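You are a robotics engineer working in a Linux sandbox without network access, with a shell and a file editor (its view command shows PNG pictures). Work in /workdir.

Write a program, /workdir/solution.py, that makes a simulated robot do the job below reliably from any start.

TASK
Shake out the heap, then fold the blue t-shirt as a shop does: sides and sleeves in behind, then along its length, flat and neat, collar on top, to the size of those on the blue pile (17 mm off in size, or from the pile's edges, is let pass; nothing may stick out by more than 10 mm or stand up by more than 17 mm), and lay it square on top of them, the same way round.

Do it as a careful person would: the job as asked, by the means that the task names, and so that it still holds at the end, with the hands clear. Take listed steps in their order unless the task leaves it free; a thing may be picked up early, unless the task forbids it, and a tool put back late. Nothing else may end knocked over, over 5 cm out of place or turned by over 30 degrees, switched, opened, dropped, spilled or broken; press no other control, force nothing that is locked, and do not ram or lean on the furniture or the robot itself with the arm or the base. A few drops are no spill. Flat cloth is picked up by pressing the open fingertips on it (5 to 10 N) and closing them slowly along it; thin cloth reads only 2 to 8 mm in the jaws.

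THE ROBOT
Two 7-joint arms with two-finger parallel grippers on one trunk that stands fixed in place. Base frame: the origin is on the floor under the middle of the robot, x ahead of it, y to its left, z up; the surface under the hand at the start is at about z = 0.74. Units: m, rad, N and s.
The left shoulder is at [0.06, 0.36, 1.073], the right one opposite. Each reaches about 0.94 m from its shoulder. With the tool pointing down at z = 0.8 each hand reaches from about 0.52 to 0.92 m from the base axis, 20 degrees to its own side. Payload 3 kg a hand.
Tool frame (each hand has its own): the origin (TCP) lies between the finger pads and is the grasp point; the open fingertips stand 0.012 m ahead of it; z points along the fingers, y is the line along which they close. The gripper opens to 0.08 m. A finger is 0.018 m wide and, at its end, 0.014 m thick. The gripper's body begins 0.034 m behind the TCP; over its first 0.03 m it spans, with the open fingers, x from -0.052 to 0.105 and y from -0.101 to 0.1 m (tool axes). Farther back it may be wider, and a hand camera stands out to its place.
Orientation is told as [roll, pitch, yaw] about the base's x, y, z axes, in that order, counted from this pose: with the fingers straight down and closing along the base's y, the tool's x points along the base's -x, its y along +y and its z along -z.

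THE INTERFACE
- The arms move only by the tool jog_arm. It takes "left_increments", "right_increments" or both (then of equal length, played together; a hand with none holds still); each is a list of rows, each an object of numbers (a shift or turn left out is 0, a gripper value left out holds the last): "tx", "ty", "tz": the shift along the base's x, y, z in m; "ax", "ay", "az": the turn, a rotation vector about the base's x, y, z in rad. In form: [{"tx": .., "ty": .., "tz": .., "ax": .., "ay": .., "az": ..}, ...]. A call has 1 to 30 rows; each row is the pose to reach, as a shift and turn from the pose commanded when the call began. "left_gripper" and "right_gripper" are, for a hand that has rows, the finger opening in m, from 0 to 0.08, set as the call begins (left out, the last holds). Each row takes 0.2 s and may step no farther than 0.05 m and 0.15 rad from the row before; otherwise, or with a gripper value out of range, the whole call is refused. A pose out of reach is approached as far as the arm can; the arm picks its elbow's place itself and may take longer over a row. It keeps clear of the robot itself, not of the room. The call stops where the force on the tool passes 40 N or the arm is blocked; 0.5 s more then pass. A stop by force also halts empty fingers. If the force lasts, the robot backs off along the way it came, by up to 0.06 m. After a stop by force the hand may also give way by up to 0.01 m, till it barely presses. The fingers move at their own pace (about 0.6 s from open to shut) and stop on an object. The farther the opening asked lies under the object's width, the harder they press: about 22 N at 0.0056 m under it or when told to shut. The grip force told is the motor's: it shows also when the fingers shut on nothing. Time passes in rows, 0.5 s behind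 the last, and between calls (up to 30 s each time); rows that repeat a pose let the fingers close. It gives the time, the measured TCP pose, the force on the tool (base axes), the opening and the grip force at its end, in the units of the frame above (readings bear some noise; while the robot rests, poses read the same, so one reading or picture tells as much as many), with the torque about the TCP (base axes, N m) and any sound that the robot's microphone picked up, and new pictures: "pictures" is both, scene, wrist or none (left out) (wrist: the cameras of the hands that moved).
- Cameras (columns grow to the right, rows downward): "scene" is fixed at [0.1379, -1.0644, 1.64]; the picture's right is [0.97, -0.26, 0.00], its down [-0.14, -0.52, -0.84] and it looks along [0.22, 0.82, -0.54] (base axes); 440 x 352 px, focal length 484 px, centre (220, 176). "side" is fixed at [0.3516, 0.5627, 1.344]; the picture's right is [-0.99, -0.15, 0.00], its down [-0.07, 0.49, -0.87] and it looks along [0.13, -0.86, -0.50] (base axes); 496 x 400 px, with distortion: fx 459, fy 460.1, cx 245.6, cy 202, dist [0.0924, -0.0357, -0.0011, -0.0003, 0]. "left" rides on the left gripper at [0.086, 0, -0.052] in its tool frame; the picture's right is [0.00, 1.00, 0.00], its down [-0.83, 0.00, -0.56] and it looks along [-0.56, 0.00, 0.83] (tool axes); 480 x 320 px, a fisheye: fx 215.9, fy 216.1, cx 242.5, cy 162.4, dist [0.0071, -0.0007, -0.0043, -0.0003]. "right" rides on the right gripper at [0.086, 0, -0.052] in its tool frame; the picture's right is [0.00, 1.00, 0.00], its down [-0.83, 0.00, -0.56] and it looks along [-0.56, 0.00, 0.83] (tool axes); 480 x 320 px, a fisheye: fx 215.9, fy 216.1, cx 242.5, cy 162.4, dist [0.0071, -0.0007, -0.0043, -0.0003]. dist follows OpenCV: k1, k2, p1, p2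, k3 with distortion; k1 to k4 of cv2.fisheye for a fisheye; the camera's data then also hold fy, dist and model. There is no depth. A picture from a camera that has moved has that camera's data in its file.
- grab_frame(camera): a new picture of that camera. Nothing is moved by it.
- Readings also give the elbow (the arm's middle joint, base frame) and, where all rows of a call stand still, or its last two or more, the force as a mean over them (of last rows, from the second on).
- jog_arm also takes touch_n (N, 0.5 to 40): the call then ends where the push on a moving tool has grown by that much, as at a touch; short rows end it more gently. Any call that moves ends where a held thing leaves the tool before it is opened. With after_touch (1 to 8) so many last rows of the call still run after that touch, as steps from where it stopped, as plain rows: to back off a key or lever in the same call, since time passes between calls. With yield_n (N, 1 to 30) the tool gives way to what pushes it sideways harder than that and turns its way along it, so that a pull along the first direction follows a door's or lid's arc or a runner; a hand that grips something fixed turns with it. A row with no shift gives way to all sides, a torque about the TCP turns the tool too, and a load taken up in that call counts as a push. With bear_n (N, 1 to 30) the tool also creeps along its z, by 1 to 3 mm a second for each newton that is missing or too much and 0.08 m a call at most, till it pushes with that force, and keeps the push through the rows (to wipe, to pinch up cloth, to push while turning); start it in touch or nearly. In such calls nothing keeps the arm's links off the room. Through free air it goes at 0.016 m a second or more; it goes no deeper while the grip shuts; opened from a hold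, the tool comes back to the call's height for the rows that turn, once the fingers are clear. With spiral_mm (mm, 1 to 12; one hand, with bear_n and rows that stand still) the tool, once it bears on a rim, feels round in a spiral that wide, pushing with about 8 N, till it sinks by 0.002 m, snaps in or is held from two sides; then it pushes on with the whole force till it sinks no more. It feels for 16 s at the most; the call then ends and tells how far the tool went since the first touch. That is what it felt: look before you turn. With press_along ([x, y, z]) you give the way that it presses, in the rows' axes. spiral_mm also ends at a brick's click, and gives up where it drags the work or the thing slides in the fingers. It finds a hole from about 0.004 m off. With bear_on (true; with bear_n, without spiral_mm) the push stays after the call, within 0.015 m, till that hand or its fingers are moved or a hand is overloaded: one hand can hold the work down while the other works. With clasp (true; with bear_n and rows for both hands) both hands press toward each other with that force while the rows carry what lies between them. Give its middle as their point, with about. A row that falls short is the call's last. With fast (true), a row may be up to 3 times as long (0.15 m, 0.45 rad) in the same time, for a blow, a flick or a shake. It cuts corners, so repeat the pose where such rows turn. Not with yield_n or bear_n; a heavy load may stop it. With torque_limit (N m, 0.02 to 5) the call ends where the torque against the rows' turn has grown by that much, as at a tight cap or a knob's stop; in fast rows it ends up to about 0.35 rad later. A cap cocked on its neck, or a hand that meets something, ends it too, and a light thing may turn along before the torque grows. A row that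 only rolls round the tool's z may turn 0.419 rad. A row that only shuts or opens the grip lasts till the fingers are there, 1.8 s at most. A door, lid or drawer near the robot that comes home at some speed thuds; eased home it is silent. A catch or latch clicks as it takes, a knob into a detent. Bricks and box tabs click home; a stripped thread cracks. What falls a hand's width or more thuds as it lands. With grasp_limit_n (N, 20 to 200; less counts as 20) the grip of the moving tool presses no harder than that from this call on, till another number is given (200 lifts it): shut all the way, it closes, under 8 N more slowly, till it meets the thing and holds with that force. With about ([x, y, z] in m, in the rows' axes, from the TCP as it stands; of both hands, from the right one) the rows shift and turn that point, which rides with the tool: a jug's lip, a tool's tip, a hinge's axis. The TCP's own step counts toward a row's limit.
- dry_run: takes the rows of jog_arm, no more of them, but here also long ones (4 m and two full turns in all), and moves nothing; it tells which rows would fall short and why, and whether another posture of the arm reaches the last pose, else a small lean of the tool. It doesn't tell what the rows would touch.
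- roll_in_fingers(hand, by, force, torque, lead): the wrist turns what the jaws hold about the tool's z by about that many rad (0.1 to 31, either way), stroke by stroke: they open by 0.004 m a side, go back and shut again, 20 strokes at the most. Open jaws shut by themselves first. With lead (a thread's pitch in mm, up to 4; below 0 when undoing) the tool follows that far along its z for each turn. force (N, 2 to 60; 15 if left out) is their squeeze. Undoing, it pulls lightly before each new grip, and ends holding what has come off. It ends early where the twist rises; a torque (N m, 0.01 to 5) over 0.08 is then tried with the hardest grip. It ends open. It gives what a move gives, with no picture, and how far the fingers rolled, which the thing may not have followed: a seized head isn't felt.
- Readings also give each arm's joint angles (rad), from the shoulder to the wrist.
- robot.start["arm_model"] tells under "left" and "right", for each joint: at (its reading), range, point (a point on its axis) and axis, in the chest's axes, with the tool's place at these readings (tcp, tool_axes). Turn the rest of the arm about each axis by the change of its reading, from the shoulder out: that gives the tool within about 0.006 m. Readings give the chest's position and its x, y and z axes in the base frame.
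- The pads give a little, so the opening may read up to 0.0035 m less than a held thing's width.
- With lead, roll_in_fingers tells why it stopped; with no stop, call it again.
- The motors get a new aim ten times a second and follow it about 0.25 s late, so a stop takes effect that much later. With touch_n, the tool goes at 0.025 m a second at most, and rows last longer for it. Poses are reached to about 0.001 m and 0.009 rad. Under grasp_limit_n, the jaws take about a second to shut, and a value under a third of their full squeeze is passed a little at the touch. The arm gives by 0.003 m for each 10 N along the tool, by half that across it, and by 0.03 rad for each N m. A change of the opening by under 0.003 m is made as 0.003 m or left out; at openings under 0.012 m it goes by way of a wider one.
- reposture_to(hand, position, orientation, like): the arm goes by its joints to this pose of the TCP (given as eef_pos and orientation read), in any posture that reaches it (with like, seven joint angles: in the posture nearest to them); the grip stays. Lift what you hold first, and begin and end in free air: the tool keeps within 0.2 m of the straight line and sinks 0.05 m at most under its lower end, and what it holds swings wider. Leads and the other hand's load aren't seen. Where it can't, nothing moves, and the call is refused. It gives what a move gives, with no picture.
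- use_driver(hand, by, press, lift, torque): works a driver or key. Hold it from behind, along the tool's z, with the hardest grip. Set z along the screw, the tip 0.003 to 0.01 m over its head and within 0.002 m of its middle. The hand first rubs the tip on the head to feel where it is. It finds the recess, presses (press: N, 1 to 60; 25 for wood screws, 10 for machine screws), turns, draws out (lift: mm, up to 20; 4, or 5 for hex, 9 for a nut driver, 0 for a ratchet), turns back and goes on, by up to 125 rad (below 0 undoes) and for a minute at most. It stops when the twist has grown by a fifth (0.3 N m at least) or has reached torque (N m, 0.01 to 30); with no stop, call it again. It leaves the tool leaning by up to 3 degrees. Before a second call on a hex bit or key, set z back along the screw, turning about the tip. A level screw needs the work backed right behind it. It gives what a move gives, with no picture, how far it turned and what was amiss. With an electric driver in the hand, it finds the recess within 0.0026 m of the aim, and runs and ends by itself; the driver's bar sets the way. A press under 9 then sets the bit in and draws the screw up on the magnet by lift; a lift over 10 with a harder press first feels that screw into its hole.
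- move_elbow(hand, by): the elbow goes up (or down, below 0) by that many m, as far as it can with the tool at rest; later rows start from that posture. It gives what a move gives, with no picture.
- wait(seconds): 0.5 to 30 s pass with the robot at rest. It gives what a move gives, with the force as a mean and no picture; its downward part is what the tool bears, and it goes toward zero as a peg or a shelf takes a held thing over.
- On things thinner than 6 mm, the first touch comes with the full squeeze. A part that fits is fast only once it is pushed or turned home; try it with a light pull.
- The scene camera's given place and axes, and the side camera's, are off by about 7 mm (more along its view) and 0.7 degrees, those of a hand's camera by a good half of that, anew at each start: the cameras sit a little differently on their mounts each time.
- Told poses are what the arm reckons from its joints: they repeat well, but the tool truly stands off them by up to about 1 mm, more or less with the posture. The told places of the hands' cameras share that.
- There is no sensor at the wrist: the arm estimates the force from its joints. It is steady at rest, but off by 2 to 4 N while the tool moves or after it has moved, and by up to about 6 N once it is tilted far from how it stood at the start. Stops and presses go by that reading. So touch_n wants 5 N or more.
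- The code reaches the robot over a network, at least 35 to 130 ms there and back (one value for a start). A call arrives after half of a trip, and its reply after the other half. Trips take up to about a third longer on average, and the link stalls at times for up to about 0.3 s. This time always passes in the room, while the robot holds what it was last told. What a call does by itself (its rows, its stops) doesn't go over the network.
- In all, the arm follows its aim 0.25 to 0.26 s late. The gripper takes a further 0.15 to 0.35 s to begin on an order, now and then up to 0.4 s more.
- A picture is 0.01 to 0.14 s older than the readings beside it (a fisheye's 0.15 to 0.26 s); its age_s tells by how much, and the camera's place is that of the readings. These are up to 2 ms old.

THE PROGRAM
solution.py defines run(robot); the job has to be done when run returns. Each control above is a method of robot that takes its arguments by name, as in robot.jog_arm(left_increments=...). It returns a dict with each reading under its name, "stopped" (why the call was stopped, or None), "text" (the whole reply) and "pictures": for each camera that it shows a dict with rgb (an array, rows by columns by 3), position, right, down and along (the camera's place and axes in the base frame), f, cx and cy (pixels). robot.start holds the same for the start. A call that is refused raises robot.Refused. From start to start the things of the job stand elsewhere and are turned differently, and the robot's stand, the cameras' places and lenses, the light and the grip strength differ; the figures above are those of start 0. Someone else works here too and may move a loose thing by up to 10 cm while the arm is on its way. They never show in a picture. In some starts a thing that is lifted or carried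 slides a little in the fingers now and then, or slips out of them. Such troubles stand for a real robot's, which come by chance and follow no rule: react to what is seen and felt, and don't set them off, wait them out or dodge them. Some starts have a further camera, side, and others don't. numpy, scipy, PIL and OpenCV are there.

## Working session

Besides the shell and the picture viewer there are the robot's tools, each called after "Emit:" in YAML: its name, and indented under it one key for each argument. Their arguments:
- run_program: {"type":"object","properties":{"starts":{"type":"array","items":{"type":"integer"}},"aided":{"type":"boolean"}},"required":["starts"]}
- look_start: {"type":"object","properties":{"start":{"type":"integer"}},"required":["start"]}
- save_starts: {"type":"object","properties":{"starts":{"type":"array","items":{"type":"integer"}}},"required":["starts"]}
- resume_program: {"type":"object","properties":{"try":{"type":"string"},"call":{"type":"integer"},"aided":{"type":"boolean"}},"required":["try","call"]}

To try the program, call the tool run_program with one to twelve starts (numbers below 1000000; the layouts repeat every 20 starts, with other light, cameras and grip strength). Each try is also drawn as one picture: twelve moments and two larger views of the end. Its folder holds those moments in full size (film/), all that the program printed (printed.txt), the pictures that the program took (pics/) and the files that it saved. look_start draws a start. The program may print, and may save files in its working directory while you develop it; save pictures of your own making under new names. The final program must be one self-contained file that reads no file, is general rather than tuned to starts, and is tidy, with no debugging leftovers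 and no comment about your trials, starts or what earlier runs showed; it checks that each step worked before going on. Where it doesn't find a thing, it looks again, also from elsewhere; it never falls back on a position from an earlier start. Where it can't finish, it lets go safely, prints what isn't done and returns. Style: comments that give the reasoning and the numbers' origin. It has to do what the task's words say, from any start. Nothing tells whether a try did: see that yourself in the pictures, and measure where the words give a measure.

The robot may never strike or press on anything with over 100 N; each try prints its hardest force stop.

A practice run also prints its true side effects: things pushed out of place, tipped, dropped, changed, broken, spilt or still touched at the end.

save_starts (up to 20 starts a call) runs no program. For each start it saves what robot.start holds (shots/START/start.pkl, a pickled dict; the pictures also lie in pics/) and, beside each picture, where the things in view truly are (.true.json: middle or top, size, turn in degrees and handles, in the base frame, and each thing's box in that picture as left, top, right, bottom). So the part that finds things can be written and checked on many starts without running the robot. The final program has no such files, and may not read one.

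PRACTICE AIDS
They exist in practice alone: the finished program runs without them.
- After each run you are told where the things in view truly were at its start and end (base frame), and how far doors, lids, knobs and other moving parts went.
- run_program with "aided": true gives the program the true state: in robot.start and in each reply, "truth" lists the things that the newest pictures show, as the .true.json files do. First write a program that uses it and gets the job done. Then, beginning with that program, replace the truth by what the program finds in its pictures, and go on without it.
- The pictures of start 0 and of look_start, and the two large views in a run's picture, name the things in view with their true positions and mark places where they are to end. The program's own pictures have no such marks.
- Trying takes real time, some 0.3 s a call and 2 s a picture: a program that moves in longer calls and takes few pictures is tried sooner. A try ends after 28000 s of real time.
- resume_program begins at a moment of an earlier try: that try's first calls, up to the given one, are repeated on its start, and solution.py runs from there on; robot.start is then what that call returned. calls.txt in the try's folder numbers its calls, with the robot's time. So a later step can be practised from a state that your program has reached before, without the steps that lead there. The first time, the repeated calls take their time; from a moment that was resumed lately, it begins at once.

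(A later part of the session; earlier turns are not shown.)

View /workdir/view/m.png

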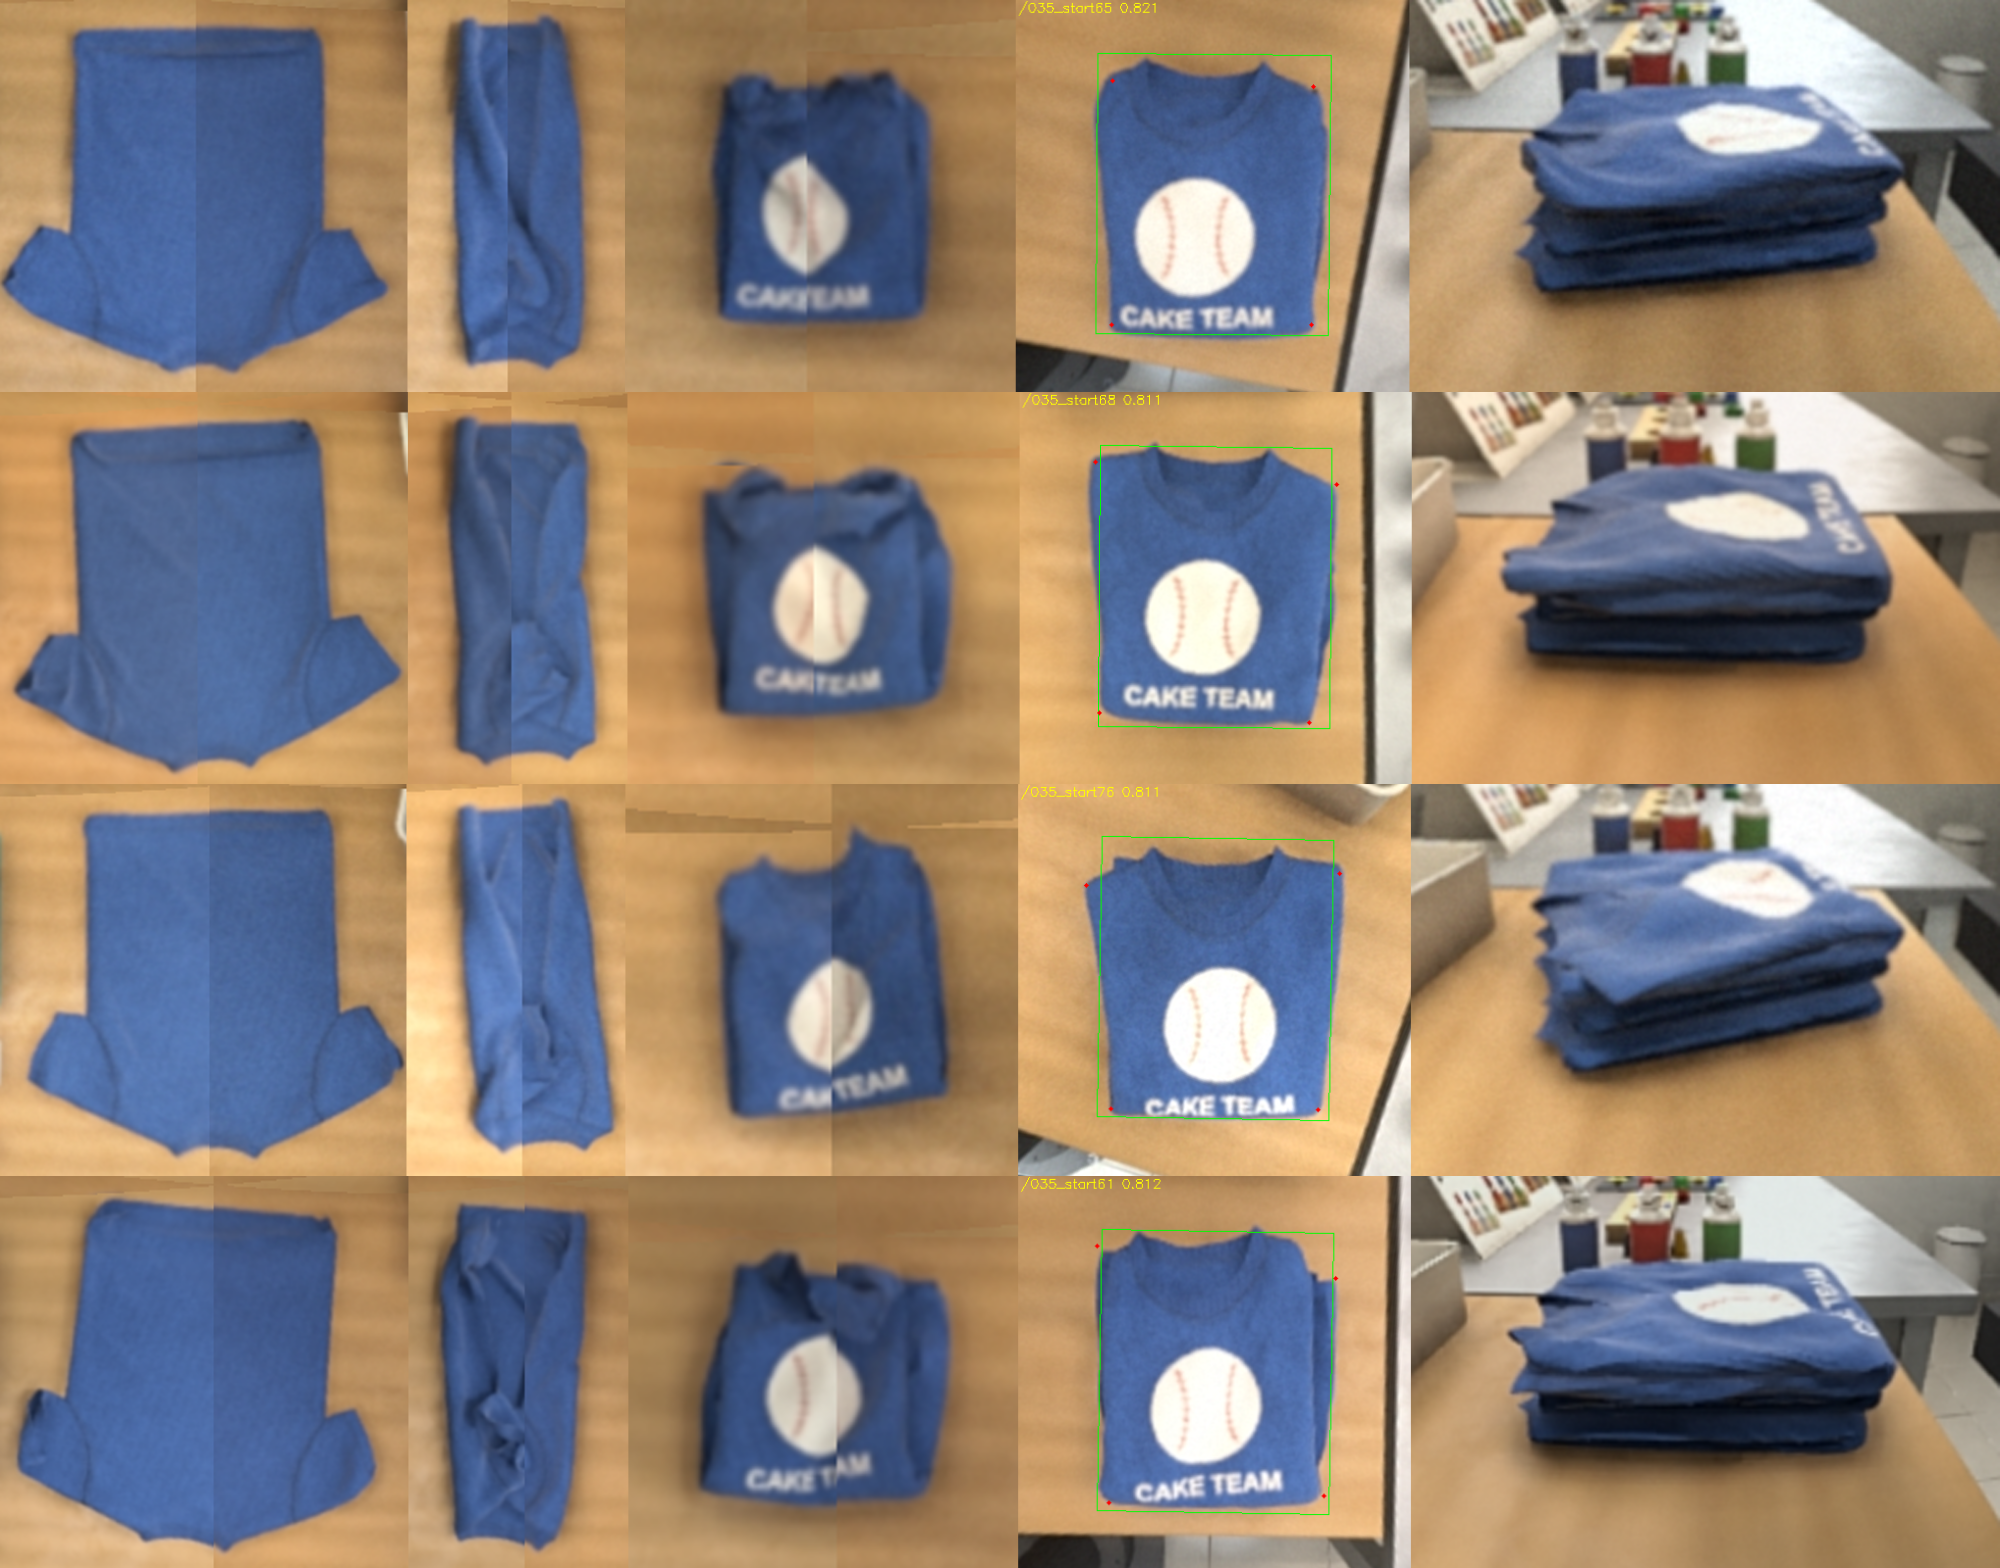

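```bash
cd /workdir; for s in 67 70 73 79 65 68 76 61; do echo "== $s"; grep -E "FLANK|OVER|STRIP|PACKET|FOLD|ONPILE|fault|PILE" runs/035_start$s/printed.txt | cut -c1-230; done
```

```text
== 67
== 70
== 73
== 79
== 65
== 68
== 76
== 61
```

```bash
cd /workdir; cat src/c_shape.py; cat dev/hook.py; cat dev/x3.py
```

```text
# ----------------------------------------------------------------------------- the shirt's shape
# One half of the flat shirt's outline as (u, v) from the middle of its hem, measured in pictures:
# hem corner, armpit, the two ends of the cuff, shoulder, collar tip and neck.
HALF_SHIRT = np.array([(0.157, 0.0), (0.16, 0.255), (0.205, 0.255), (0.24, 0.335),
                       (0.135, 0.385), (0.052, 0.43), (0.0, 0.42)])
SHIRT = np.vstack([HALF_SHIRT, HALF_SHIRT[-2::-1] * [-1, 1]])
HEM_CORNER, ARMPIT, CUFF_LOW, CUFF_TIP, SHOULDER_TOP, COLLAR_TIP, NECK = HALF_SHIRT
STATIONS = np.arange(0.05, 0.39, 0.02)      # the v at which the folded sides are measured
COLLAR_HALF = STATIONS > 0.2                # those of the half that ends on top


def just_inside(mask, tip, radius=0.028):
    """Where to pinch a tip of the cloth: about 12 mm in from both edges of a square corner."""
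    return MAP_XY[mask & (np.linalg.norm(MAP_XY - tip, axis=-1) < radius)].mean(axis=0)


def farthest(points, direction):
    return points[np.argmax(points @ direction)]


def find_hem(shirt):
    """The hem's frame, if the shirt lies open: it is the one straight edge of its width with a
    square corner at each end."""
    if area(shirt) < 0.097:     # open, the shirt covers 0.1 to 0.14 m^2, doubled 0.06 to 0.09
        return None
    rim = outline(shirt)
    tips = cv2.approxPolyDP(cv2.convexHull(rim.astype(np.float32)), 0.003, True)[:, 0]
    best, best_score = None, 0
    for left, right in itertools.permutations(tips, 2):
        half = np.linalg.norm(left - right) / 2
        if not 0.8 < half / HEM_CORNER[0] < 1.08:
            continue
        hem = Frame((left + right) / 2, leftward(right - left))
        across, along = np.linspace(-1, 1, 15), np.linspace(0.025, 0.12, 6)
        inside = sample(shirt, hem.at(*np.meshgrid(across * (half - 0.022), along))).mean(axis=0).min()
        beside = sample(shirt, hem.at(*np.meshgrid([-half - 0.035, half + 0.035], along))).mean()
        below = sample(shirt, hem.at(across * half, np.full(15, -0.02))).mean()
        score = inside - beside - below
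        if score > 0.8 and score + half > best_score:
            best, best_score = hem, score + half
    if best is None:
        return None
    left, right = (hem_corner(shirt, best, side) for side in (1, -1))
    return Frame((left + right) / 2, leftward(right - left))


def hem_corner(shirt, frame, side):
    return farthest(outline(shirt), side * frame.across - frame.along)


def cuff_tip(shirt, frame, side):
    rim = outline(shirt)
    return rim[np.argmax(rim @ (side * frame.across + 0.3 * frame.along) + (frame.local(rim)[1] > 0.25))]


def shows_front(shirt, white, hem):
    """Whether an open shirt lies face up, as far as can be told.

    Laid down by the cuffs, it has its collar part turned over. Face up, that may hide all of the
    print; face down, it brings a sliver of the emblem into view along its fold.
    """
    end = np.percentile(hem.local(MAP_XY[shirt])[1], 99.5)
    v = hem.local(MAP_XY[white & morph(shirt, cv2.MORPH_ERODE, 0.008)])[1]
    return np.sum(v < end - 0.04) * CELL ** 2 > 0.0003 or (end < 0.35 and np.sum(v >= end - 0.04) * CELL ** 2 < 0.0001)


def thick_part(shirt):
    """The shirt without its thin tips, which may stand up and are then seen out of place."""
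    return blobs(morph(shirt, cv2.MORPH_OPEN, 0.016), 0)[0]


def rim_tips(shirt):
    """(hand, tip) all round a heap; first those that stick out most, where fewest layers lie."""
    shirt = thick_part(shirt)
    centre, rim = MAP_XY[shirt].mean(axis=0), outline(shirt)
    tips = [farthest(rim, heading(angle)) for angle in np.radians(np.arange(0, 360, 20))]
    tips.sort(key=lambda tip: area(shirt & (np.linalg.norm(MAP_XY - tip, axis=-1) < 0.05)))
    return [("left" if tip[1] > centre[1] else "right", tip) for tip in tips]


def sided_tips(shirt, hem, face_up, tip_of):
    """The hem corner or the cuff of an open shirt that is each hand's to take.

    Each side goes to the hand that will have it when the shirt lies ready to be folded: face down,
    with its collar toward the robot.
    """
    return {hand: tip_of(thick_part(shirt), hem, SIDE[hand] if face_up else -SIDE[hand]) for hand in HANDS}


def loose_pairs(shirt, laid):
    """Pairs of tips to hang a shirt by that was laid down doubled, heading this way; the best first.

    The corner that lies farthest off the fold is a cuff, and the end of the fold that is farther
    from it is the other cuff. The nearer end, a hem corner, opens the shirt too, but sideways.
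    """
    tips = cv2.approxPolyDP(cv2.convexHull(outline(thick_part(shirt)).astype(np.float32)), 0.003, True)[:, 0]
    ends = [farthest(tips, laid + side * leftward(laid)) for side in (1, -1)]
    depth = np.abs((tips - ends[0]) @ leftward(unit(ends[1] - ends[0])))
    # The share of cloth round a tip is 1/4 at a true corner and nears 1/2 along an edge.
    bluntness = np.array([shirt[np.linalg.norm(MAP_XY - tip, axis=-1) < 0.05].mean() for tip in tips])
    loose = tips[np.argmax(np.where(depth > 0.5 * depth.max(), depth - 0.6 * bluntness, -1))]
    ends.sort(key=lambda end: -np.linalg.norm(end - loose))
    return [dict(zip(HANDS, pair)) for end in ends if np.linalg.norm(end - loose) > 0.2
            for pair in ((end, loose), (loose, end))]


def along_edges(corners):
    """Points 10 mm apart along a line of (u, v) corners."""
    return np.vstack([np.linspace(start, end, int(np.linalg.norm(end - start) / 0.01), endpoint=False)
                      for start, end in zip(corners, corners[1:])])


def firm_edges(folds):
    """The edges that lie in a known place even if sleeves or hem curl: collar, shoulders and sides.

    folds has an entry for each side (1 or -1) that is being folded in: None, or once it is done its
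    flank at the STATIONS.
    """
    points = []
    for side in (1, -1):
        top = along_edges(np.array([NECK, COLLAR_TIP, SHOULDER_TOP]))
        points.append(top[top[:, 0] < (0.072 if side in folds else 1)] * [side, 1])    # short of the fold
        if side not in folds:
            points.append(along_edges(np.array([HEM_CORNER + [0, 0.045], ARMPIT - [0, 0.02]])) * [side, 1])
        elif folds[side] is not None:
            points.append(np.c_[side * folds[side], STATIONS])
    return np.vstack(points)


def settle(shirt, frame, edges):
    """Shifts and turns a frame till these (u, v) points lie on the outline; also gives how far each is inside."""
    depth = -distance_outside(shirt)

    def moved(change):
        return Frame(frame.origin + change[:2], heading(bearing(frame.along) + change[2]))

    def misfit(change):
        return map_coordinates(depth, ((moved(change).at(*edges.T) - MAP_ORIGIN) / CELL).T, order=1, mode="nearest")
    # The light pull toward the given frame settles what the edges leave open.
    fit = least_squares(lambda change: np.r_[misfit(change - 1), 0.1 * (change - 1)], np.ones(3),
                        loss="soft_l1", f_scale=0.003, diff_step=1e-3)
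    return moved(fit.x - 1), misfit(fit.x - 1)


def flank(shirt, frame, side, stations):
    """How far out to one side the shirt reaches at each of these v."""
    u, v = frame.local(outline(shirt))
    return np.array([np.max(side * u[np.abs(v - station) < 0.01], initial=0) for station in stations])


def strip_axis(shirt, frame):
    """The frame on the middle line of a shirt with both sides folded in, and its two flanks at the stations."""
    offsets = (flank(shirt, frame, 1, STATIONS) - flank(shirt, frame, -1, STATIONS)) / 2
    slope, offset = np.polyfit(STATIONS, offsets, 1)
    axis = Frame(frame.at(offset, 0), frame.along + slope * frame.across)
    return axis, np.array([flank(shirt, axis, side, STATIONS) for side in (1, -1)])


# ---- development logging (not part of the final program)
import time as _time, json as _json
_LOG = open('log.txt', 'w'); _T0 = _time.time(); _N = [0]
def log(*a): print(*a, file=_LOG, flush=True)
_call = Arms.call
def _logged(self, name, **kw):
    try: res = _call(self, name, **kw)
    except Setback as e:
        _N[0] += 1; log(f'[{_N[0]}] REFUSED', e); raise
    _N[0] += 1; s = self.state
    import sys
    f = sys._getframe(1); chain = []
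    while f is not None and len(chain) < 8:
        if f.f_code.co_name not in ('follow', 'move', 'dash', 'stay', 'run', '<module>', '<dictcomp>', 'wrapper'): chain.append(f.f_code.co_name)
        if f.f_code.co_name == 'run': break
        f = f.f_back
    if name == 'grab_frame': log(f"[{_N[0]}] snap {kw['camera']} {'<'.join(chain[:3])}")
    else:
        log(f"[{_N[0]}] {'<'.join(chain[:3])} {name if name != 'jog_arm' else ''} t={s['time']} real={_time.time()-_T0:.0f}", *[f"{h[0].upper()}{np.round(self.pose(h), 3).tolist()} w={s[h+'_width']} F={s[h+'_contact_force']}" for h in HANDS if h + '_increments' in kw or kw.get('hand') == h], 'STOP ' + str(res['stopped']) if res.get('stopped') else '')
        extra = [l for l in res['text'].split('\n') if l and not l.startswith(('time', 'left_', 'right_', 'chest', 'pictures', 'truth', 'left joints', 'right joints', 'stops so'))]
        if extra: log('      TEXT', extra)
        log('      Q', s['left_joint angles'], s['right_joint angles'])
    t = res.get('truth')
    if t and name == 'grab_frame':
        for o in (t['things'] if isinstance(t, dict) else t):
            if 't-shirt' in o['name']: log('   TRUTH', _json.dumps({k: v for k, v in o.items() if k != 'box'}))
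    return res
Arms.call = _logged
def overlay(job, tag='', pts=()):
    try:
        T = job.table; V = T._views
        near = np.argmin([np.abs(MAP_XY[..., 1] - v.eye[1]) + 9 * ~v.seen + 1e-3 * i for i, v in enumerate(V)], axis=0)
        im = np.clip(np.take_along_axis(np.stack([v.colour for v in V]), near[None, ..., None], 0)[0], 0, 255).astype(np.uint8)[..., ::-1].copy()
        np.savez_compressed('map_%03d.npz' % _N[0], im=im, shirt=T.shirt if T.shirt is not None else T.things & False, things=T.things, white=T.white, edge=T.edge, middle=job.middle)
    except Exception as e: log('overlay failed', e)
_tinit = Table.__init__
def _tinit2(self, views, *a): self._views = views; _tinit(self, views, *a)
Table.__init__ = _tinit2
class OutOfTime(Exception): pass
_LIMIT = [3500]
def mm(a): return np.round(1000 * np.asarray(a, float)).astype(int).tolist()
def _wrap(name):
    f = getattr(Job, name)
    def wrapper(self, *a, **k):
        if name in ('shake_out', 'lay_by_cuffs', 'turn_over') and _time.time() - _T0 > _LIMIT[0]: raise OutOfTime
        if name not in ('look', 'flat_frame', 'track', 'stretch', 'inspect_packet', 'fold_over', 'require', 'emblem_on_pile'): log(f'>>> {name} at call {_N[0]} t={self.arms.state["time"]}', *(['sided'] if name == 'shake_out' and a and a[0] else [a[1]] if name in ('open_sleeve', 'push_in') else []))
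        try: r = f(self, *a, **k)
        except Setback as e:
            log(f'!!! {name} at call {_N[0]}: {e}'); raise
        if name == 'look': overlay(self); log(f'=== look at call {_N[0]} area={0 if self.table.shirt is None else area(self.table.shirt):.4f}')
        if name == 'calibrate': log('    ERROR', _json.dumps({h: e.round(5).tolist() for h, e in self.error.items()}))
        if name == 'fold_sides': log('    STRIP', mm(r[0].origin), 'width', mm(r[1]), mm(strip_axis(self.table.shirt, r[0])[1].sum(0)), 'off', mm(np.diff(strip_axis(self.table.shirt, r[0])[1], axis=0)[0] / 2))
        if name == 'fold_over': log('    OVER tip', mm(a[0].local(a[1])), 'home', mm(a[2]), 'line', mm(a[3]), 'end', mm(a[0].local(self.arms.pose(self.hand_for(a[0], np.sign(a[2][0])))[:2])), 'yaw off', round(float(np.degrees(wrap(self.arms.pose(self.hand_for(a[0], np.sign(a[2][0])))[3] - bearing(-a[0].along))))))
        if name == 'stretch': log(f'    -> span {r:.3f}')
        if name == 'measure_pile': log('    PILE', _json.dumps({k: np.round(v, 4).tolist() for k, v in vars(self.pile).items()}))
        if name == 'flat_frame':
            fr, mis = settle(self.table.shirt, a[0], firm_edges({})); log('    -> flat' if r else '    -> notflat', round(np.degrees(wrap(bearing(fr.along) - np.pi))), mm([np.percentile(abs(mis), 90), abs(mis).max()]), mm([abs(fr.local(cuff_tip(self.table.shirt, fr, s))[0]) for s in (1, -1)]), 'hem', mm([fr.local(hem_corner(self.table.shirt, fr, s))[1] for s in (1, -1)]))
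        if name in ('turn_over', 'lay_by_cuffs') and not r: log('    -> no pair')
        if name in ('track', 'spread_out'):
            log('    FRAME', _N[0], mm(r.origin), round(np.degrees(wrap(bearing(r.along) - np.pi)), 1), list(a[1]) if a else '')
            for s in (1, -1): log('    FLANK', s, mm(flank(self.table.shirt, r, s, np.arange(0.01, 0.41, 0.03))))
        if name == 'require' and not a[0]: log('!!! fault', a[1])
        if name == 'emblem_on_pile':
            log('    EMBLEM', a[0], None if r[1] is None else mm(self.pile.local(r[1])), mm(self.pile.local(self.pile.emblem)))
            if a[0]:
                u, v = self.pile.local(outline(blobs(r[0].cloth & (np.linalg.norm(MAP_XY - self.pile.origin, axis=-1) < 0.22), 0)[0])); log('    ONPILE', mm([u.min(), u.max(), v.min(), v.max()]))
        if name == 'inspect_packet':
            u, v = r[0].local(outline(self.table.shirt)); log('    PACKET', mm([u.min(), u.max(), v.min(), v.max()]))
        if name == 'inspect_packet': log('    FOLD', mm(r[0].origin), round(np.degrees(bearing(r[0].along)), 1), 'width', mm(r[1]), 'at v', mm(a[0].local(r[0].origin)), 'skew', round(np.degrees(wrap(bearing(r[0].along) - bearing(-a[0].along))), 1))
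        return r
    setattr(Job, name, wrapper)
for _n in 'look flat_frame track stretch measure_pile calibrate shake_out spread_out lay_by_cuffs turn_over let_go fold_sides fold_side fold_length inspect_packet require emblem_on_pile inspect_stack stack open_sleeve push_in fold_over'.split():
    if hasattr(Job, _n): _wrap(_n)
_shows = shows_front
def shows_front(shirt, white, hem):
    r = _shows(shirt, white, hem); log('    -> ' + ('U' if r else 'D'), round(np.degrees(bearing(hem.along)))); return r

def views(job, tag):
    p = job.pile; log('VIEWS', tag, _N[0])
    job.picture('right')
    job.go({'right': pose_at((0.45, -0.5), 1.1)})
    job.go({'left': camera_over(p.origin + [0.0, 0.33], 0.93, -QUARTER, 1.25)}); job.picture('left')
    job.go({'left': job.parked('left')})

PATIENCE = 0
def run(robot):
    job = Job(robot)
    try:
        job.do(); views(job, 'laid')
    except OutOfTime: log('!!! out of time')
    except (Setback, GiveUp) as e: log('!!! gave up', e)
```

```bash
cd /workdir; for s in 67 70 73 79 65 68 76 61; do echo "== $s"; grep -hE "FLANK|OVER|STRIP|PACKET|FOLD|ONPILE|fault" runs/035_start$s/log.txt | cut -c1-230; done
```

```text
== 67
    FLANK 1 [151, 154, 156, 156, 154, 156, 156, 158, 202, 218, 234, 246, 208, 150]
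    FLANK -1 [157, 158, 156, 156, 156, 158, 160, 162, 216, 230, 244, 240, 192, 124]
    OVER tip [145, 8] home [145, 8] line 98 end [47, 32] yaw off 0
    FLANK 1 [95, 109, 118, 126, 134, 141, 147, 151, 200, 218, 238, 240, 193, 147]
    FLANK -1 [159, 157, 155, 156, 158, 160, 161, 163, 215, 230, 244, 240, 197, 129]
    OVER tip [242, 328] home [245, 319] line 99 end [-45, 329] yaw off 0
    FLANK 1 [88, 90, 89, 91, 94, 92, 89, 89, 92, 90, 91, 91, 91, 90]
    FLANK -1 [159, 158, 156, 157, 157, 160, 160, 163, 214, 230, 243, 241, 199, 134]
    OVER tip [-147, -2] home [-147, -2] line 93 end [-32, 23] yaw off 0
    FLANK 1 [85, 85, 87, 91, 93, 91, 89, 91, 91, 91, 90, 90, 88, 88]
    FLANK -1 [79, 85, 93, 99, 109, 123, 133, 145, 209, 231, 236, 216, 174, 126]
    FLANK 1 [86, 85, 89, 91, 93, 91, 90, 90, 90, 90, 89, 89, 89, 87]
    FLANK -1 [80, 87, 95, 101, 111, 124, 134, 166, 186, 205, 207, 183, 147, 103]
    OVER tip [-207, 303] home [-243, 319] line 94 end [55, 329] yaw off -30
    FLANK 1 [86, 86, 87, 91, 93, 91, 90, 90, 90, 90, 89, 91, 89, 87]
    FLANK -1 [76, 79, 81, 79, 81, 82, 80, 80, 78, 79, 79, 77, 79, 82]
    STRIP [748, -50] width 168 [166, 168, 170, 170, 174, 174, 172, 170, 170, 170, 168, 168, 168, 168, 166, 170, 168] off [2, 1, -1, -1, -1, -1, 0, 0, 0, 0, 0, 0, 0, 0, 0, 0, 1]
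    PACKET [-99, 95, -3, 201]
    FOLD [549, -55] 4.2 width 189 at v [2, 199] skew 3.5
    ONPILE [-104, 105, -112, 111]
== 70
    FLANK 1 [149, 157, 157, 158, 158, 158, 158, 158, 205, 221, 237, 239, 191, 138]
    FLANK -1 [155, 157, 159, 159, 158, 158, 160, 160, 203, 221, 237, 239, 185, 124]
    OVER tip [139, 3] home [139, 3] line 99 end [54, 27] yaw off 0
    FLANK 1 [89, 109, 126, 136, 142, 148, 150, 154, 203, 221, 239, 231, 187, 139]
    FLANK -1 [153, 155, 157, 158, 158, 158, 158, 160, 203, 223, 239, 241, 185, 127]
    OVER tip [241, 321] home [241, 319] line 100 end [-41, 330] yaw off 0
    FLANK 1 [87, 116, 115, 106, 91, 82, 79, 82, 83, 86, 87, 88, 89, 90]
    FLANK -1 [153, 156, 157, 158, 159, 159, 159, 159, 204, 223, 240, 242, 185, 124]
    OVER tip [109, 25] home [109, 25] line 91 end [69, 49] yaw off 0
    FLANK 1 [83, 93, 102, 98, 93, 84, 81, 82, 83, 84, 86, 87, 88, 89]
    FLANK -1 [151, 153, 156, 157, 158, 159, 160, 160, 203, 224, 239, 243, 188, 125]
    OVER tip [-148, -1] home [-148, -1] line 99 end [-47, 22] yaw off 0
    FLANK 1 [81, 95, 102, 97, 92, 85, 80, 83, 84, 85, 86, 87, 86, 89]
    FLANK -1 [137, 144, 153, 158, 159, 160, 159, 160, 205, 226, 241, 237, 182, 123]
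    FLANK 1 [82, 95, 103, 98, 92, 85, 80, 83, 83, 85, 86, 86, 86, 88]
    FLANK -1 [134, 145, 152, 155, 158, 158, 157, 157, 187, 200, 215, 208, 157, 114]
    OVER tip [-215, 326] home [-243, 319] line 100 end [43, 326] yaw off 0
    FLANK 1 [83, 97, 102, 98, 93, 85, 82, 83, 83, 84, 86, 85, 84, 86]
    FLANK -1 [94, 93, 94, 93, 93, 92, 90, 87, 84, 84, 85, 87, 84, 81]
!!! fault a side of the shirt is not folded straight
    STRIP [841, 36] width 170 [194, 196, 194, 188, 186, 180, 174, 172, 172, 168, 166, 168, 170, 170, 172, 170, 168] off [-2, -3, -4, 0, 1, 2, 5, 4, 3, 1, 0, -1, -1, -1, 0, -1, -2]
!!! fault something sticks out of the folded shirt
    PACKET [-111, 98, -2, 204]
    FOLD [651, 29] 2.5 width 195 at v [5, 190] skew 1.9
    ONPILE [-106, 101, -112, 112]
== 73
    FLANK 1 [149, 154, 157, 158, 158, 158, 158, 157, 201, 214, 227, 232, 171, 134]
    FLANK -1 [157, 158, 156, 157, 157, 157, 159, 162, 207, 226, 250, 242, 191, 124]
    OVER tip [134, 1] home [134, 1] line 100 end [58, 26] yaw off 0
    FLANK 1 [119, 134, 143, 150, 157, 158, 159, 159, 203, 218, 229, 233, 174, 137]
    FLANK -1 [157, 158, 157, 156, 157, 158, 159, 162, 205, 224, 247, 248, 194, 129]
    OVER tip [233, 336] home [233, 319] line 101 end [-31, 327] yaw off 0
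    FLANK 1 [128, 127, 114, 108, 107, 102, 101, 100, 100, 99, 98, 99, 96, 83]
    FLANK -1 [157, 157, 156, 157, 157, 157, 159, 162, 205, 224, 245, 247, 196, 125]
    OVER tip [112, 0] home [112, 0] line 92 end [64, 26] yaw off 0
    FLANK 1 [97, 109, 108, 108, 109, 107, 104, 102, 101, 99, 100, 99, 97, 86]
    FLANK -1 [155, 156, 156, 157, 157, 158, 160, 163, 205, 224, 248, 247, 195, 126]
    OVER tip [-151, -1] home [-151, -1] line 90 end [-27, 22] yaw off 0
    FLANK 1 [103, 113, 110, 107, 106, 106, 103, 102, 101, 100, 99, 99, 98, 85]
    FLANK -1 [81, 86, 90, 95, 106, 119, 132, 145, 206, 232, 243, 210, 168, 117]
    FLANK 1 [102, 114, 111, 107, 107, 104, 103, 102, 101, 101, 100, 99, 96, 85]
    FLANK -1 [80, 83, 90, 95, 104, 117, 127, 138, 167, 190, 201, 171, 142, 111]
    OVER tip [-201, 310] home [-245, 319] line 91 end [61, 329] yaw off -30
    FLANK 1 [104, 114, 111, 108, 108, 105, 104, 103, 102, 100, 99, 100, 95, 83]
    FLANK -1 [80, 81, 83, 84, 85, 86, 86, 85, 84, 79, 78, 76, 73, 66]
    STRIP [794, -35] width 178 [194, 194, 190, 192, 192, 192, 190, 190, 186, 188, 186, 180, 178, 176, 176, 174, 168] off [-3, -2, 0, 0, 0, 0, 2, 2, 3, 2, 1, 1, 0, 0, -2, -3, -1]
!!! fault something sticks out of the folded shirt
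    PACKET [-112, 105, -3, 203]
    FOLD [599, -35] -4.0 width 207 at v [-4, 196] skew -5.2
    ONPILE [-111, 110, -113, 117]
!!! fault the shirt stands out over the pile's edge
== 79
    FLANK 1 [152, 153, 157, 156, 156, 157, 159, 160, 217, 241, 250, 238, 188, 127]
    FLANK -1 [158, 157, 155, 156, 157, 157, 158, 158, 199, 217, 234, 242, 191, 137]
    OVER tip [142, -2] home [142, -2] line 100 end [52, 22] yaw off 0
    FLANK 1 [89, 95, 106, 118, 128, 139, 149, 155, 214, 242, 246, 229, 183, 125]
    FLANK -1 [157, 155, 156, 158, 158, 159, 159, 160, 198, 218, 237, 245, 195, 135]
    OVER tip [246, 312] home [245, 319] line 101 end [-46, 329] yaw off 30
    FLANK 1 [77, 79, 80, 81, 82, 81, 78, 83, 84, 85, 87, 88, 87, 78]
    FLANK -1 [157, 156, 157, 158, 158, 157, 158, 159, 198, 219, 238, 244, 195, 136]
    OVER tip [-154, 0] home [-154, 0] line 100 end [-41, 23] yaw off 0
    FLANK 1 [74, 77, 79, 80, 82, 81, 80, 84, 85, 85, 86, 86, 85, 78]
    FLANK -1 [89, 96, 104, 109, 122, 132, 141, 149, 200, 220, 243, 230, 179, 129]
    FLANK 1 [74, 77, 78, 80, 81, 82, 80, 84, 85, 86, 87, 87, 86, 78]
    FLANK -1 [90, 96, 101, 109, 118, 125, 129, 132, 146, 167, 187, 173, 130, 102]
    OVER tip [-187, 320] home [-244, 319] line 102 end [40, 328] yaw off 0
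    FLANK 1 [74, 77, 78, 80, 81, 82, 80, 84, 85, 85, 86, 87, 85, 78]
    FLANK -1 [90, 96, 97, 99, 98, 97, 96, 94, 93, 92, 93, 94, 95, 88]
    STRIP [738, -20] width 180 [173, 175, 178, 178, 179, 180, 178, 176, 178, 178, 178, 179, 180, 180, 181, 182, 181] off [0, 0, 1, 1, 0, 0, 0, 1, 0, -1, -1, -2, -1, -1, 0, 1, 2]
    PACKET [-98, 96, -4, 207]
    FOLD [550, -36] 3.7 width 191 at v [3, 189] skew -0.4
    ONPILE [-100, 103, -113, 119]
== 65
    FLANK 1 [155, 158, 158, 159, 160, 160, 161, 161, 202, 220, 245, 235, 182, 120]
    FLANK -1 [163, 160, 158, 159, 159, 160, 160, 161, 206, 228, 243, 243, 210, 140]
    OVER tip [147, -5] home [147, -5] line 99 end [47, 21] yaw off 0
    FLANK 1 [104, 114, 120, 125, 131, 138, 138, 145, 197, 221, 238, 210, 172, 121]
    FLANK -1 [159, 156, 156, 155, 157, 159, 160, 162, 211, 231, 246, 242, 204, 129]
    OVER tip [238, 310] home [245, 319] line 100 end [-44, 329] yaw off 0
    FLANK 1 [72, 77, 82, 86, 89, 89, 88, 91, 91, 94, 94, 95, 95, 92]
    FLANK -1 [160, 157, 157, 156, 157, 159, 160, 160, 209, 230, 246, 241, 207, 132]
    OVER tip [-152, -4] home [-152, -4] line 92 end [-26, 20] yaw off 0
    FLANK 1 [67, 73, 78, 84, 88, 90, 91, 91, 91, 93, 94, 94, 94, 90]
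    FLANK -1 [81, 87, 90, 98, 104, 118, 131, 141, 211, 233, 239, 216, 176, 120]
    FLANK 1 [69, 74, 78, 84, 88, 90, 91, 91, 91, 93, 93, 94, 94, 90]
    FLANK -1 [81, 86, 92, 98, 106, 118, 129, 143, 187, 207, 213, 191, 146, 106]
    OVER tip [-213, 307] home [-245, 319] line 93 end [46, 327] yaw off -30
    FLANK 1 [70, 74, 80, 86, 88, 90, 90, 92, 92, 92, 92, 92, 92, 89]
    FLANK -1 [67, 68, 70, 72, 74, 74, 74, 72, 72, 68, 70, 68, 66, 59]
    STRIP [728, 50] width 161 [144, 148, 154, 158, 162, 164, 165, 165, 164, 164, 164, 161, 161, 163, 161, 160, 158] off [1, 1, 1, -1, 0, -1, 0, 0, 1, 0, 0, -1, -1, 1, 0, 1, 0]
    PACKET [-89, 88, -1, 200]
    FOLD [534, 45] 0.6 width 172 at v [0, 193] skew -0.9
    ONPILE [-94, 96, -117, 111]
== 68
    FLANK 1 [153, 158, 159, 159, 160, 159, 160, 161, 203, 226, 245, 240, 186, 129]
    FLANK -1 [159, 158, 158, 159, 159, 159, 159, 160, 203, 225, 244, 235, 184, 132]
    OVER tip [140, -1] home [140, -1] line 99 end [51, 24] yaw off 0
    FLANK 1 [99, 108, 125, 134, 142, 147, 152, 155, 205, 228, 244, 225, 177, 124]
    FLANK -1 [157, 156, 156, 157, 158, 157, 158, 160, 203, 224, 243, 236, 187, 134]
    OVER tip [243, 313] home [245, 319] line 100 end [-45, 330] yaw off 0
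    FLANK 1 [96, 104, 105, 100, 98, 92, 87, 86, 87, 89, 89, 90, 89, 89]
    FLANK -1 [155, 156, 156, 158, 157, 159, 159, 160, 206, 228, 247, 234, 186, 129]
    OVER tip [-150, -2] home [-150, -2] line 96 end [-37, 21] yaw off 0
    FLANK 1 [95, 102, 103, 99, 98, 94, 88, 87, 89, 90, 90, 90, 88, 86]
    FLANK -1 [84, 88, 95, 109, 123, 136, 142, 150, 209, 231, 241, 208, 171, 123]
    FLANK 1 [93, 101, 102, 100, 97, 95, 89, 87, 89, 89, 89, 89, 89, 86]
    FLANK -1 [83, 90, 98, 106, 123, 135, 141, 144, 174, 197, 203, 168, 140, 118]
    OVER tip [-203, 301] home [-245, 319] line 97 end [44, 330] yaw off 0
    FLANK 1 [94, 102, 103, 99, 98, 96, 89, 88, 90, 90, 90, 91, 89, 86]
    FLANK -1 [62, 67, 71, 76, 78, 78, 79, 78, 77, 78, 82, 85, 87, 91]
    STRIP [789, 57] width 168 [170, 171, 173, 175, 175, 174, 170, 165, 166, 168, 168, 166, 168, 172, 174, 175, 175] off [-4, -3, 0, 0, 1, 1, 2, 4, 4, 1, 0, -2, -2, -1, -1, -1, 0]
!!! fault something sticks out of the folded shirt
    PACKET [-101, 99, -2, 200]
    FOLD [596, 46] 2.8 width 189 at v [4, 193] skew 0.7
    ONPILE [-98, 103, -112, 116]
== 76
    FLANK 1 [157, 159, 158, 159, 159, 160, 159, 160, 205, 227, 240, 228, 195, 134]
    FLANK -1 [159, 158, 158, 159, 160, 161, 161, 162, 209, 228, 238, 235, 181, 120]
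    OVER tip [148, -4] home [148, -4] line 99 end [45, 21] yaw off 0
    FLANK 1 [88, 93, 99, 106, 112, 125, 135, 144, 204, 229, 235, 221, 182, 132]
    FLANK -1 [156, 155, 155, 156, 156, 159, 159, 162, 208, 229, 237, 234, 186, 124]
    OVER tip [235, 307] home [240, 319] line 100 end [-40, 330] yaw off 0
    FLANK 1 [74, 75, 75, 77, 80, 82, 81, 81, 84, 87, 90, 92, 93, 93]
    FLANK -1 [158, 157, 157, 157, 157, 159, 160, 160, 212, 231, 243, 236, 185, 127]
    OVER tip [-155, -4] home [-155, -4] line 97 end [-35, 19] yaw off 0
    FLANK 1 [68, 70, 72, 77, 81, 83, 83, 83, 85, 87, 89, 90, 91, 91]
    FLANK -1 [85, 89, 96, 102, 110, 125, 137, 148, 210, 231, 238, 214, 168, 116]
    FLANK 1 [68, 70, 72, 77, 81, 84, 83, 84, 86, 87, 89, 91, 91, 91]
    FLANK -1 [83, 89, 95, 100, 108, 120, 129, 130, 166, 182, 190, 163, 126, 82]
    OVER tip [-190, 307] home [-243, 319] line 98 end [48, 328] yaw off 0
    FLANK 1 [68, 70, 72, 77, 82, 83, 83, 83, 85, 87, 89, 90, 91, 90]
    FLANK -1 [75, 77, 78, 80, 80, 83, 85, 84, 83, 84, 84, 81, 85, 86]
    STRIP [732, 85] width 171 [149, 150, 155, 158, 162, 165, 167, 168, 168, 167, 168, 170, 172, 172, 171, 171, 177] off [1, 1, 0, -1, -1, -1, 0, 1, 1, 1, 1, 1, 0, 0, -1, -2, 1]
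    PACKET [-93, 91, -2, 212]
    FOLD [536, 65] 6.7 width 181 at v [0, 198] skew 0.9
    ONPILE [-104, 105, -112, 106]
== 61
    FLANK 1 [158, 161, 160, 160, 160, 161, 161, 162, 212, 227, 233, 228, 201, 137]
    FLANK -1 [149, 159, 159, 160, 161, 163, 164, 166, 209, 215, 221, 221, 203, 130]
    OVER tip [151, 9] home [151, 9] line 99 end [42, 33] yaw off 0
    FLANK 1 [102, 109, 117, 126, 131, 140, 143, 150, 212, 225, 233, 223, 192, 137]
    FLANK -1 [149, 157, 156, 157, 158, 160, 161, 162, 204, 211, 215, 217, 198, 126]
    OVER tip [230, 318] home [232, 319] line 100 end [-32, 329] yaw off 0
    FLANK 1 [83, 85, 86, 87, 88, 88, 84, 87, 87, 88, 89, 88, 85, 82]
    FLANK -1 [150, 156, 156, 157, 158, 160, 161, 161, 204, 211, 215, 216, 199, 128]
    OVER tip [-138, 0] home [-138, 0] line 98 end [-52, 24] yaw off 0
    FLANK 1 [82, 83, 85, 86, 89, 89, 85, 87, 87, 88, 88, 87, 84, 80]
    FLANK -1 [132, 138, 145, 151, 156, 159, 160, 161, 205, 211, 215, 216, 192, 131]
    FLANK 1 [83, 84, 86, 87, 89, 89, 85, 87, 87, 87, 88, 86, 83, 79]
    FLANK -1 [136, 144, 149, 154, 156, 158, 156, 152, 173, 172, 168, 165, 133, 78]
    OVER tip [-164, 341] home [-215, 319] line 99 end [20, 326] yaw off -30
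    FLANK 1 [83, 84, 86, 87, 89, 89, 85, 86, 86, 87, 88, 86, 83, 79]
    FLANK -1 [133, 129, 114, 104, 97, 92, 90, 85, 83, 78, 74, 69, 62, 60]
    OVER tip [-127, 2] home [-127, 2] line 90 end [-49, 25] yaw off 0
    FLANK 1 [83, 84, 85, 86, 87, 89, 86, 87, 87, 88, 87, 86, 84, 78]
    FLANK -1 [80, 81, 91, 98, 96, 92, 90, 86, 82, 78, 74, 68, 65, 61]
!!! fault the shirt is not folded to the pile's width
!!! fault a side of the shirt is not folded straight
    STRIP [785, 76] width 162 [170, 178, 184, 182, 182, 180, 180, 176, 172, 170, 168, 166, 162, 162, 158, 154, 148] off [-5, -1, 1, 2, 2, 0, 0, 2, 2, 0, 1, 0, -1, -1, -1, -1, -1]
    PACKET [-103, 97, -3, 192]
    FOLD [589, 78] -2.0 width 192 at v [2, 196] skew -0.9
    ONPILE [-98, 96, -112, 118]
```

```bash
cd /workdir; cat dev/show6.py; cat dev/data.py; cat dev/t_skew.py; cat dev/seq.py
```

```text
import sys; sys.path[:0]=['/tmp','/workdir/dev']
from onpile import *
import re
rows=[]
for d in sys.argv[1:]:
    d='/workdir/runs/'+d; E,fr,P=info(d); L=open(d+'/log.txt').read()
    fs=sorted(glob.glob(d+'/pics/*.png')); maps=sorted(glob.glob(d+'/map_*.npz'))
    num=lambda f:int(f[-7:-4])
    n0=int(re.findall(r'>>> fold_side at call (\d+)',L)[-2]); n=int(re.findall(r'>>> fold_length at call (\d+)',L)[-1])
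    o=np.array(eval(re.findall(r'STRIP (\[[^]]*\])',L)[-1]))/1000
    def crop(f,x0,x1,w):
        im=np.load(f)['im']; r0,r1=(int((x-MAP_ORIGIN[0])/CELL) for x in (x0,x1)); c0,c1=(int((y-MAP_ORIGIN[1])/CELL) for y in (o[1]-w,o[1]+w))
        im=im[r0:r1,c0:c1][::-1,::-1]; return cv2.resize(im,(int(400*im.shape[1]/im.shape[0]),400),interpolation=cv2.INTER_CUBIC)
    a=crop([f for f in maps if num(f)<=n0][-1],o[0]-0.46,o[0]+0.04,0.26)
    b=crop([f for f in maps if num(f)<=n][-1],o[0]-0.46,o[0]+0.04,0.14)
    c=crop([f for f in maps if num(f)>n][0],o[0]-0.25,o[0]+0.07,0.16)
    rows.append(cv2.resize(np.hstack([a,b,c,top(d,fs[-2]),side(fs[-1])]),(2000,392)))
im=np.vstack(rows); cv2.imwrite('/workdir/view/m.png',im)
import sys,glob,re,json; sys.path[:0]=['/tmp','/workdir/dev']
from dv import *
def states(pats):
    """(name, map, truth, step before, step after) for every look"""
    for pat in pats:
        for d in sorted(glob.glob('/workdir/runs/%s_start*'%pat)):
            T=None; prev=''; out=[]
            for l in open(d+'/log.txt'):
                if 'TRUTH' in l:
                    o=json.loads(l.split('TRUTH')[1])
                    if o['name']=='blue t-shirt': T=o
                elif l.startswith('>>> '):
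                    n=l.split()[1]
                    if n not in ('spread_out','measure_pile','calibrate'):
                        if out and not out[-1][4]: out[-1][4]=n
                        prev=n+(' sided' if 'sided' in l else '')
                elif l.startswith('=== look'):
                    c=int(l.split()[4]); f=d+'/map_%03d.npz'%c
                    if os.path.exists(f): out.append([d[-11:].replace('_start',' s').strip('/')+' %d'%c,f,T,prev,''])
            yield from out
def tile(f,txt,dots=(),w=245,polys=()):
    z=np.load(f); e=float(z['edge']); m=float(z['middle'])
    im=(255*(z['im']/255)**0.85).astype(np.uint8).copy()
    for P,c in polys: cv2.polylines(im,[np.round((np.array(P)-MAP_ORIGIN)/CELL)[:,::-1].astype(np.int32)],True,c,1)
    for p,c in dots:
        r,cc=np.round((np.array(p[:2])-MAP_ORIGIN)/CELL).astype(int); cv2.circle(im,(int(cc),int(r)),3,c,-1)
    r0,r1=(int((x-MAP_ORIGIN[0])/CELL) for x in (e-0.02,e+0.6)); c0,c1=(int((y-MAP_ORIGIN[1])/CELL) for y in (m-0.31,m+0.31))
    im=cv2.resize(im[r0:r1,c0:c1][::-1,::-1],(w,w),interpolation=cv2.INTER_AREA); cv2.putText(im,txt,(2,12),0,0.42,(0,0,0),1); return im
def sheet(tiles,n=8):
    while len(tiles)%n: tiles.append(np.zeros_like(tiles[0]))
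    cv2.imwrite('/workdir/view/m.png',np.vstack([np.hstack(tiles[i:i+n]) for i in range(0,len(tiles),n)]))
def tdots(T): return [] if not T else list(zip(T['own_corners'],[(0,0,255)]*2+[(0,255,0)]*2))+[(T['neck'],(0,255,255))]
if __name__=='__main__':
    sheet([tile(f,n+(' S' if 'sided' in p else ''),tdots(T)) for n,f,T,p,a in states(sys.argv[2:]) if p.startswith(sys.argv[1])])
import sys,glob,re,json; sys.path[:0]=['/tmp','/workdir/dev']
from dv import *
tiles=[]
for d in sys.argv[1:]:
    d='/workdir/runs/'+d; T=None; strip=None; last=None; st=None
    for l in open(d+'/log.txt'):
        if 'TRUTH' in l:
            o=json.loads(l.split('TRUTH')[1])
            if o['name']=='blue t-shirt': T=o
        elif l.startswith('=== look'): last=int(l.split()[4])
        elif 'STRIP' in l: st=(last,T)
        elif 'FOLD' in l:
            m=re.match(r'\s+FOLD (\[.*?\]) (\S+) .* skew (\S+)',l); o=np.array(eval(m[1]))/1000; fold=Frame(o,heading(np.radians(float(m[2])))); sk=float(m[3])
            ax=Frame(o,heading(np.radians(float(m[2])-sk)))
            for n,TT in (st,(last,T)):
                z=np.load(d+'/map_%03d.npz'%n)
                p=Pic(z['im'][...,::-1],(o[0]-0.26,o[0]+0.24),(o[1]-0.13,o[1]+0.13),2)
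                p.poly([fold.at(-0.11,0),fold.at(0.11,0)],(0,0,255)).poly([ax.at(0,-0.25),ax.at(0,0.24)],(0,255,0)).dot(np.array(TT['own_corners']),(0,0,255)).dot(np.array(TT['neck']),(0,255,255)).text(d[-7:]+' %.1f'%sk)
                tiles.append(cv2.resize(p.im,(262,502)))
                print(d[-7:],n,[np.round(1000*np.array(ax.local(np.array(c[:2])))).astype(int).tolist() for c in TT['own_corners']+[TT['neck']]],sk)
while len(tiles)%8: tiles.append(tiles[0]*0)
cv2.imwrite('/workdir/view/m.png',np.vstack([np.hstack(tiles[i:i+8]) for i in range(0,len(tiles),8)]))
# seq.py width run_start:call,call,... : maps (no overlay) at these calls, one row each
import sys,glob; sys.path[:0]=['/tmp','/workdir/dev']
from dv import *
w=int(sys.argv[1]); rows=[]
for a in sys.argv[2:]:
    d,sel=a.split(':'); fs=sorted(glob.glob(f'/workdir/runs/{d}/map_*.npz')); num=lambda f:int(f[-7:-4])
    if '-' in sel: lo,hi=map(int,sel.split('-')); fs=[f for f in fs if lo<=num(f)<=hi]
    else: fs=[f for f in fs if str(num(f)) in sel.split(',')]
    ims=[]
    for f in fs:
        z=np.load(f); e=float(z['edge']); m=float(z['middle'])
        r0,r1=(int((x-MAP_ORIGIN[0])/CELL) for x in (e-0.02,e+0.6)); c0,c1=(int((y-MAP_ORIGIN[1])/CELL) for y in (m-0.31,m+0.31))
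        im=cv2.resize((255*(z['im'][r0:r1,c0:c1][::-1,::-1]/255)**0.85).astype(np.uint8),(w,w),interpolation=cv2.INTER_CUBIC); cv2.putText(im,f'{d[-7:]} {num(f)}',(2,12),0,0.45,(0,0,0),1); ims.append(im)
    rows.append(ims)
n=max(map(len,rows)); cv2.imwrite('/workdir/view/m.png',np.vstack([np.hstack(r+[np.zeros((w,w,3),np.uint8)]*(n-len(r))) for r in rows]))
```

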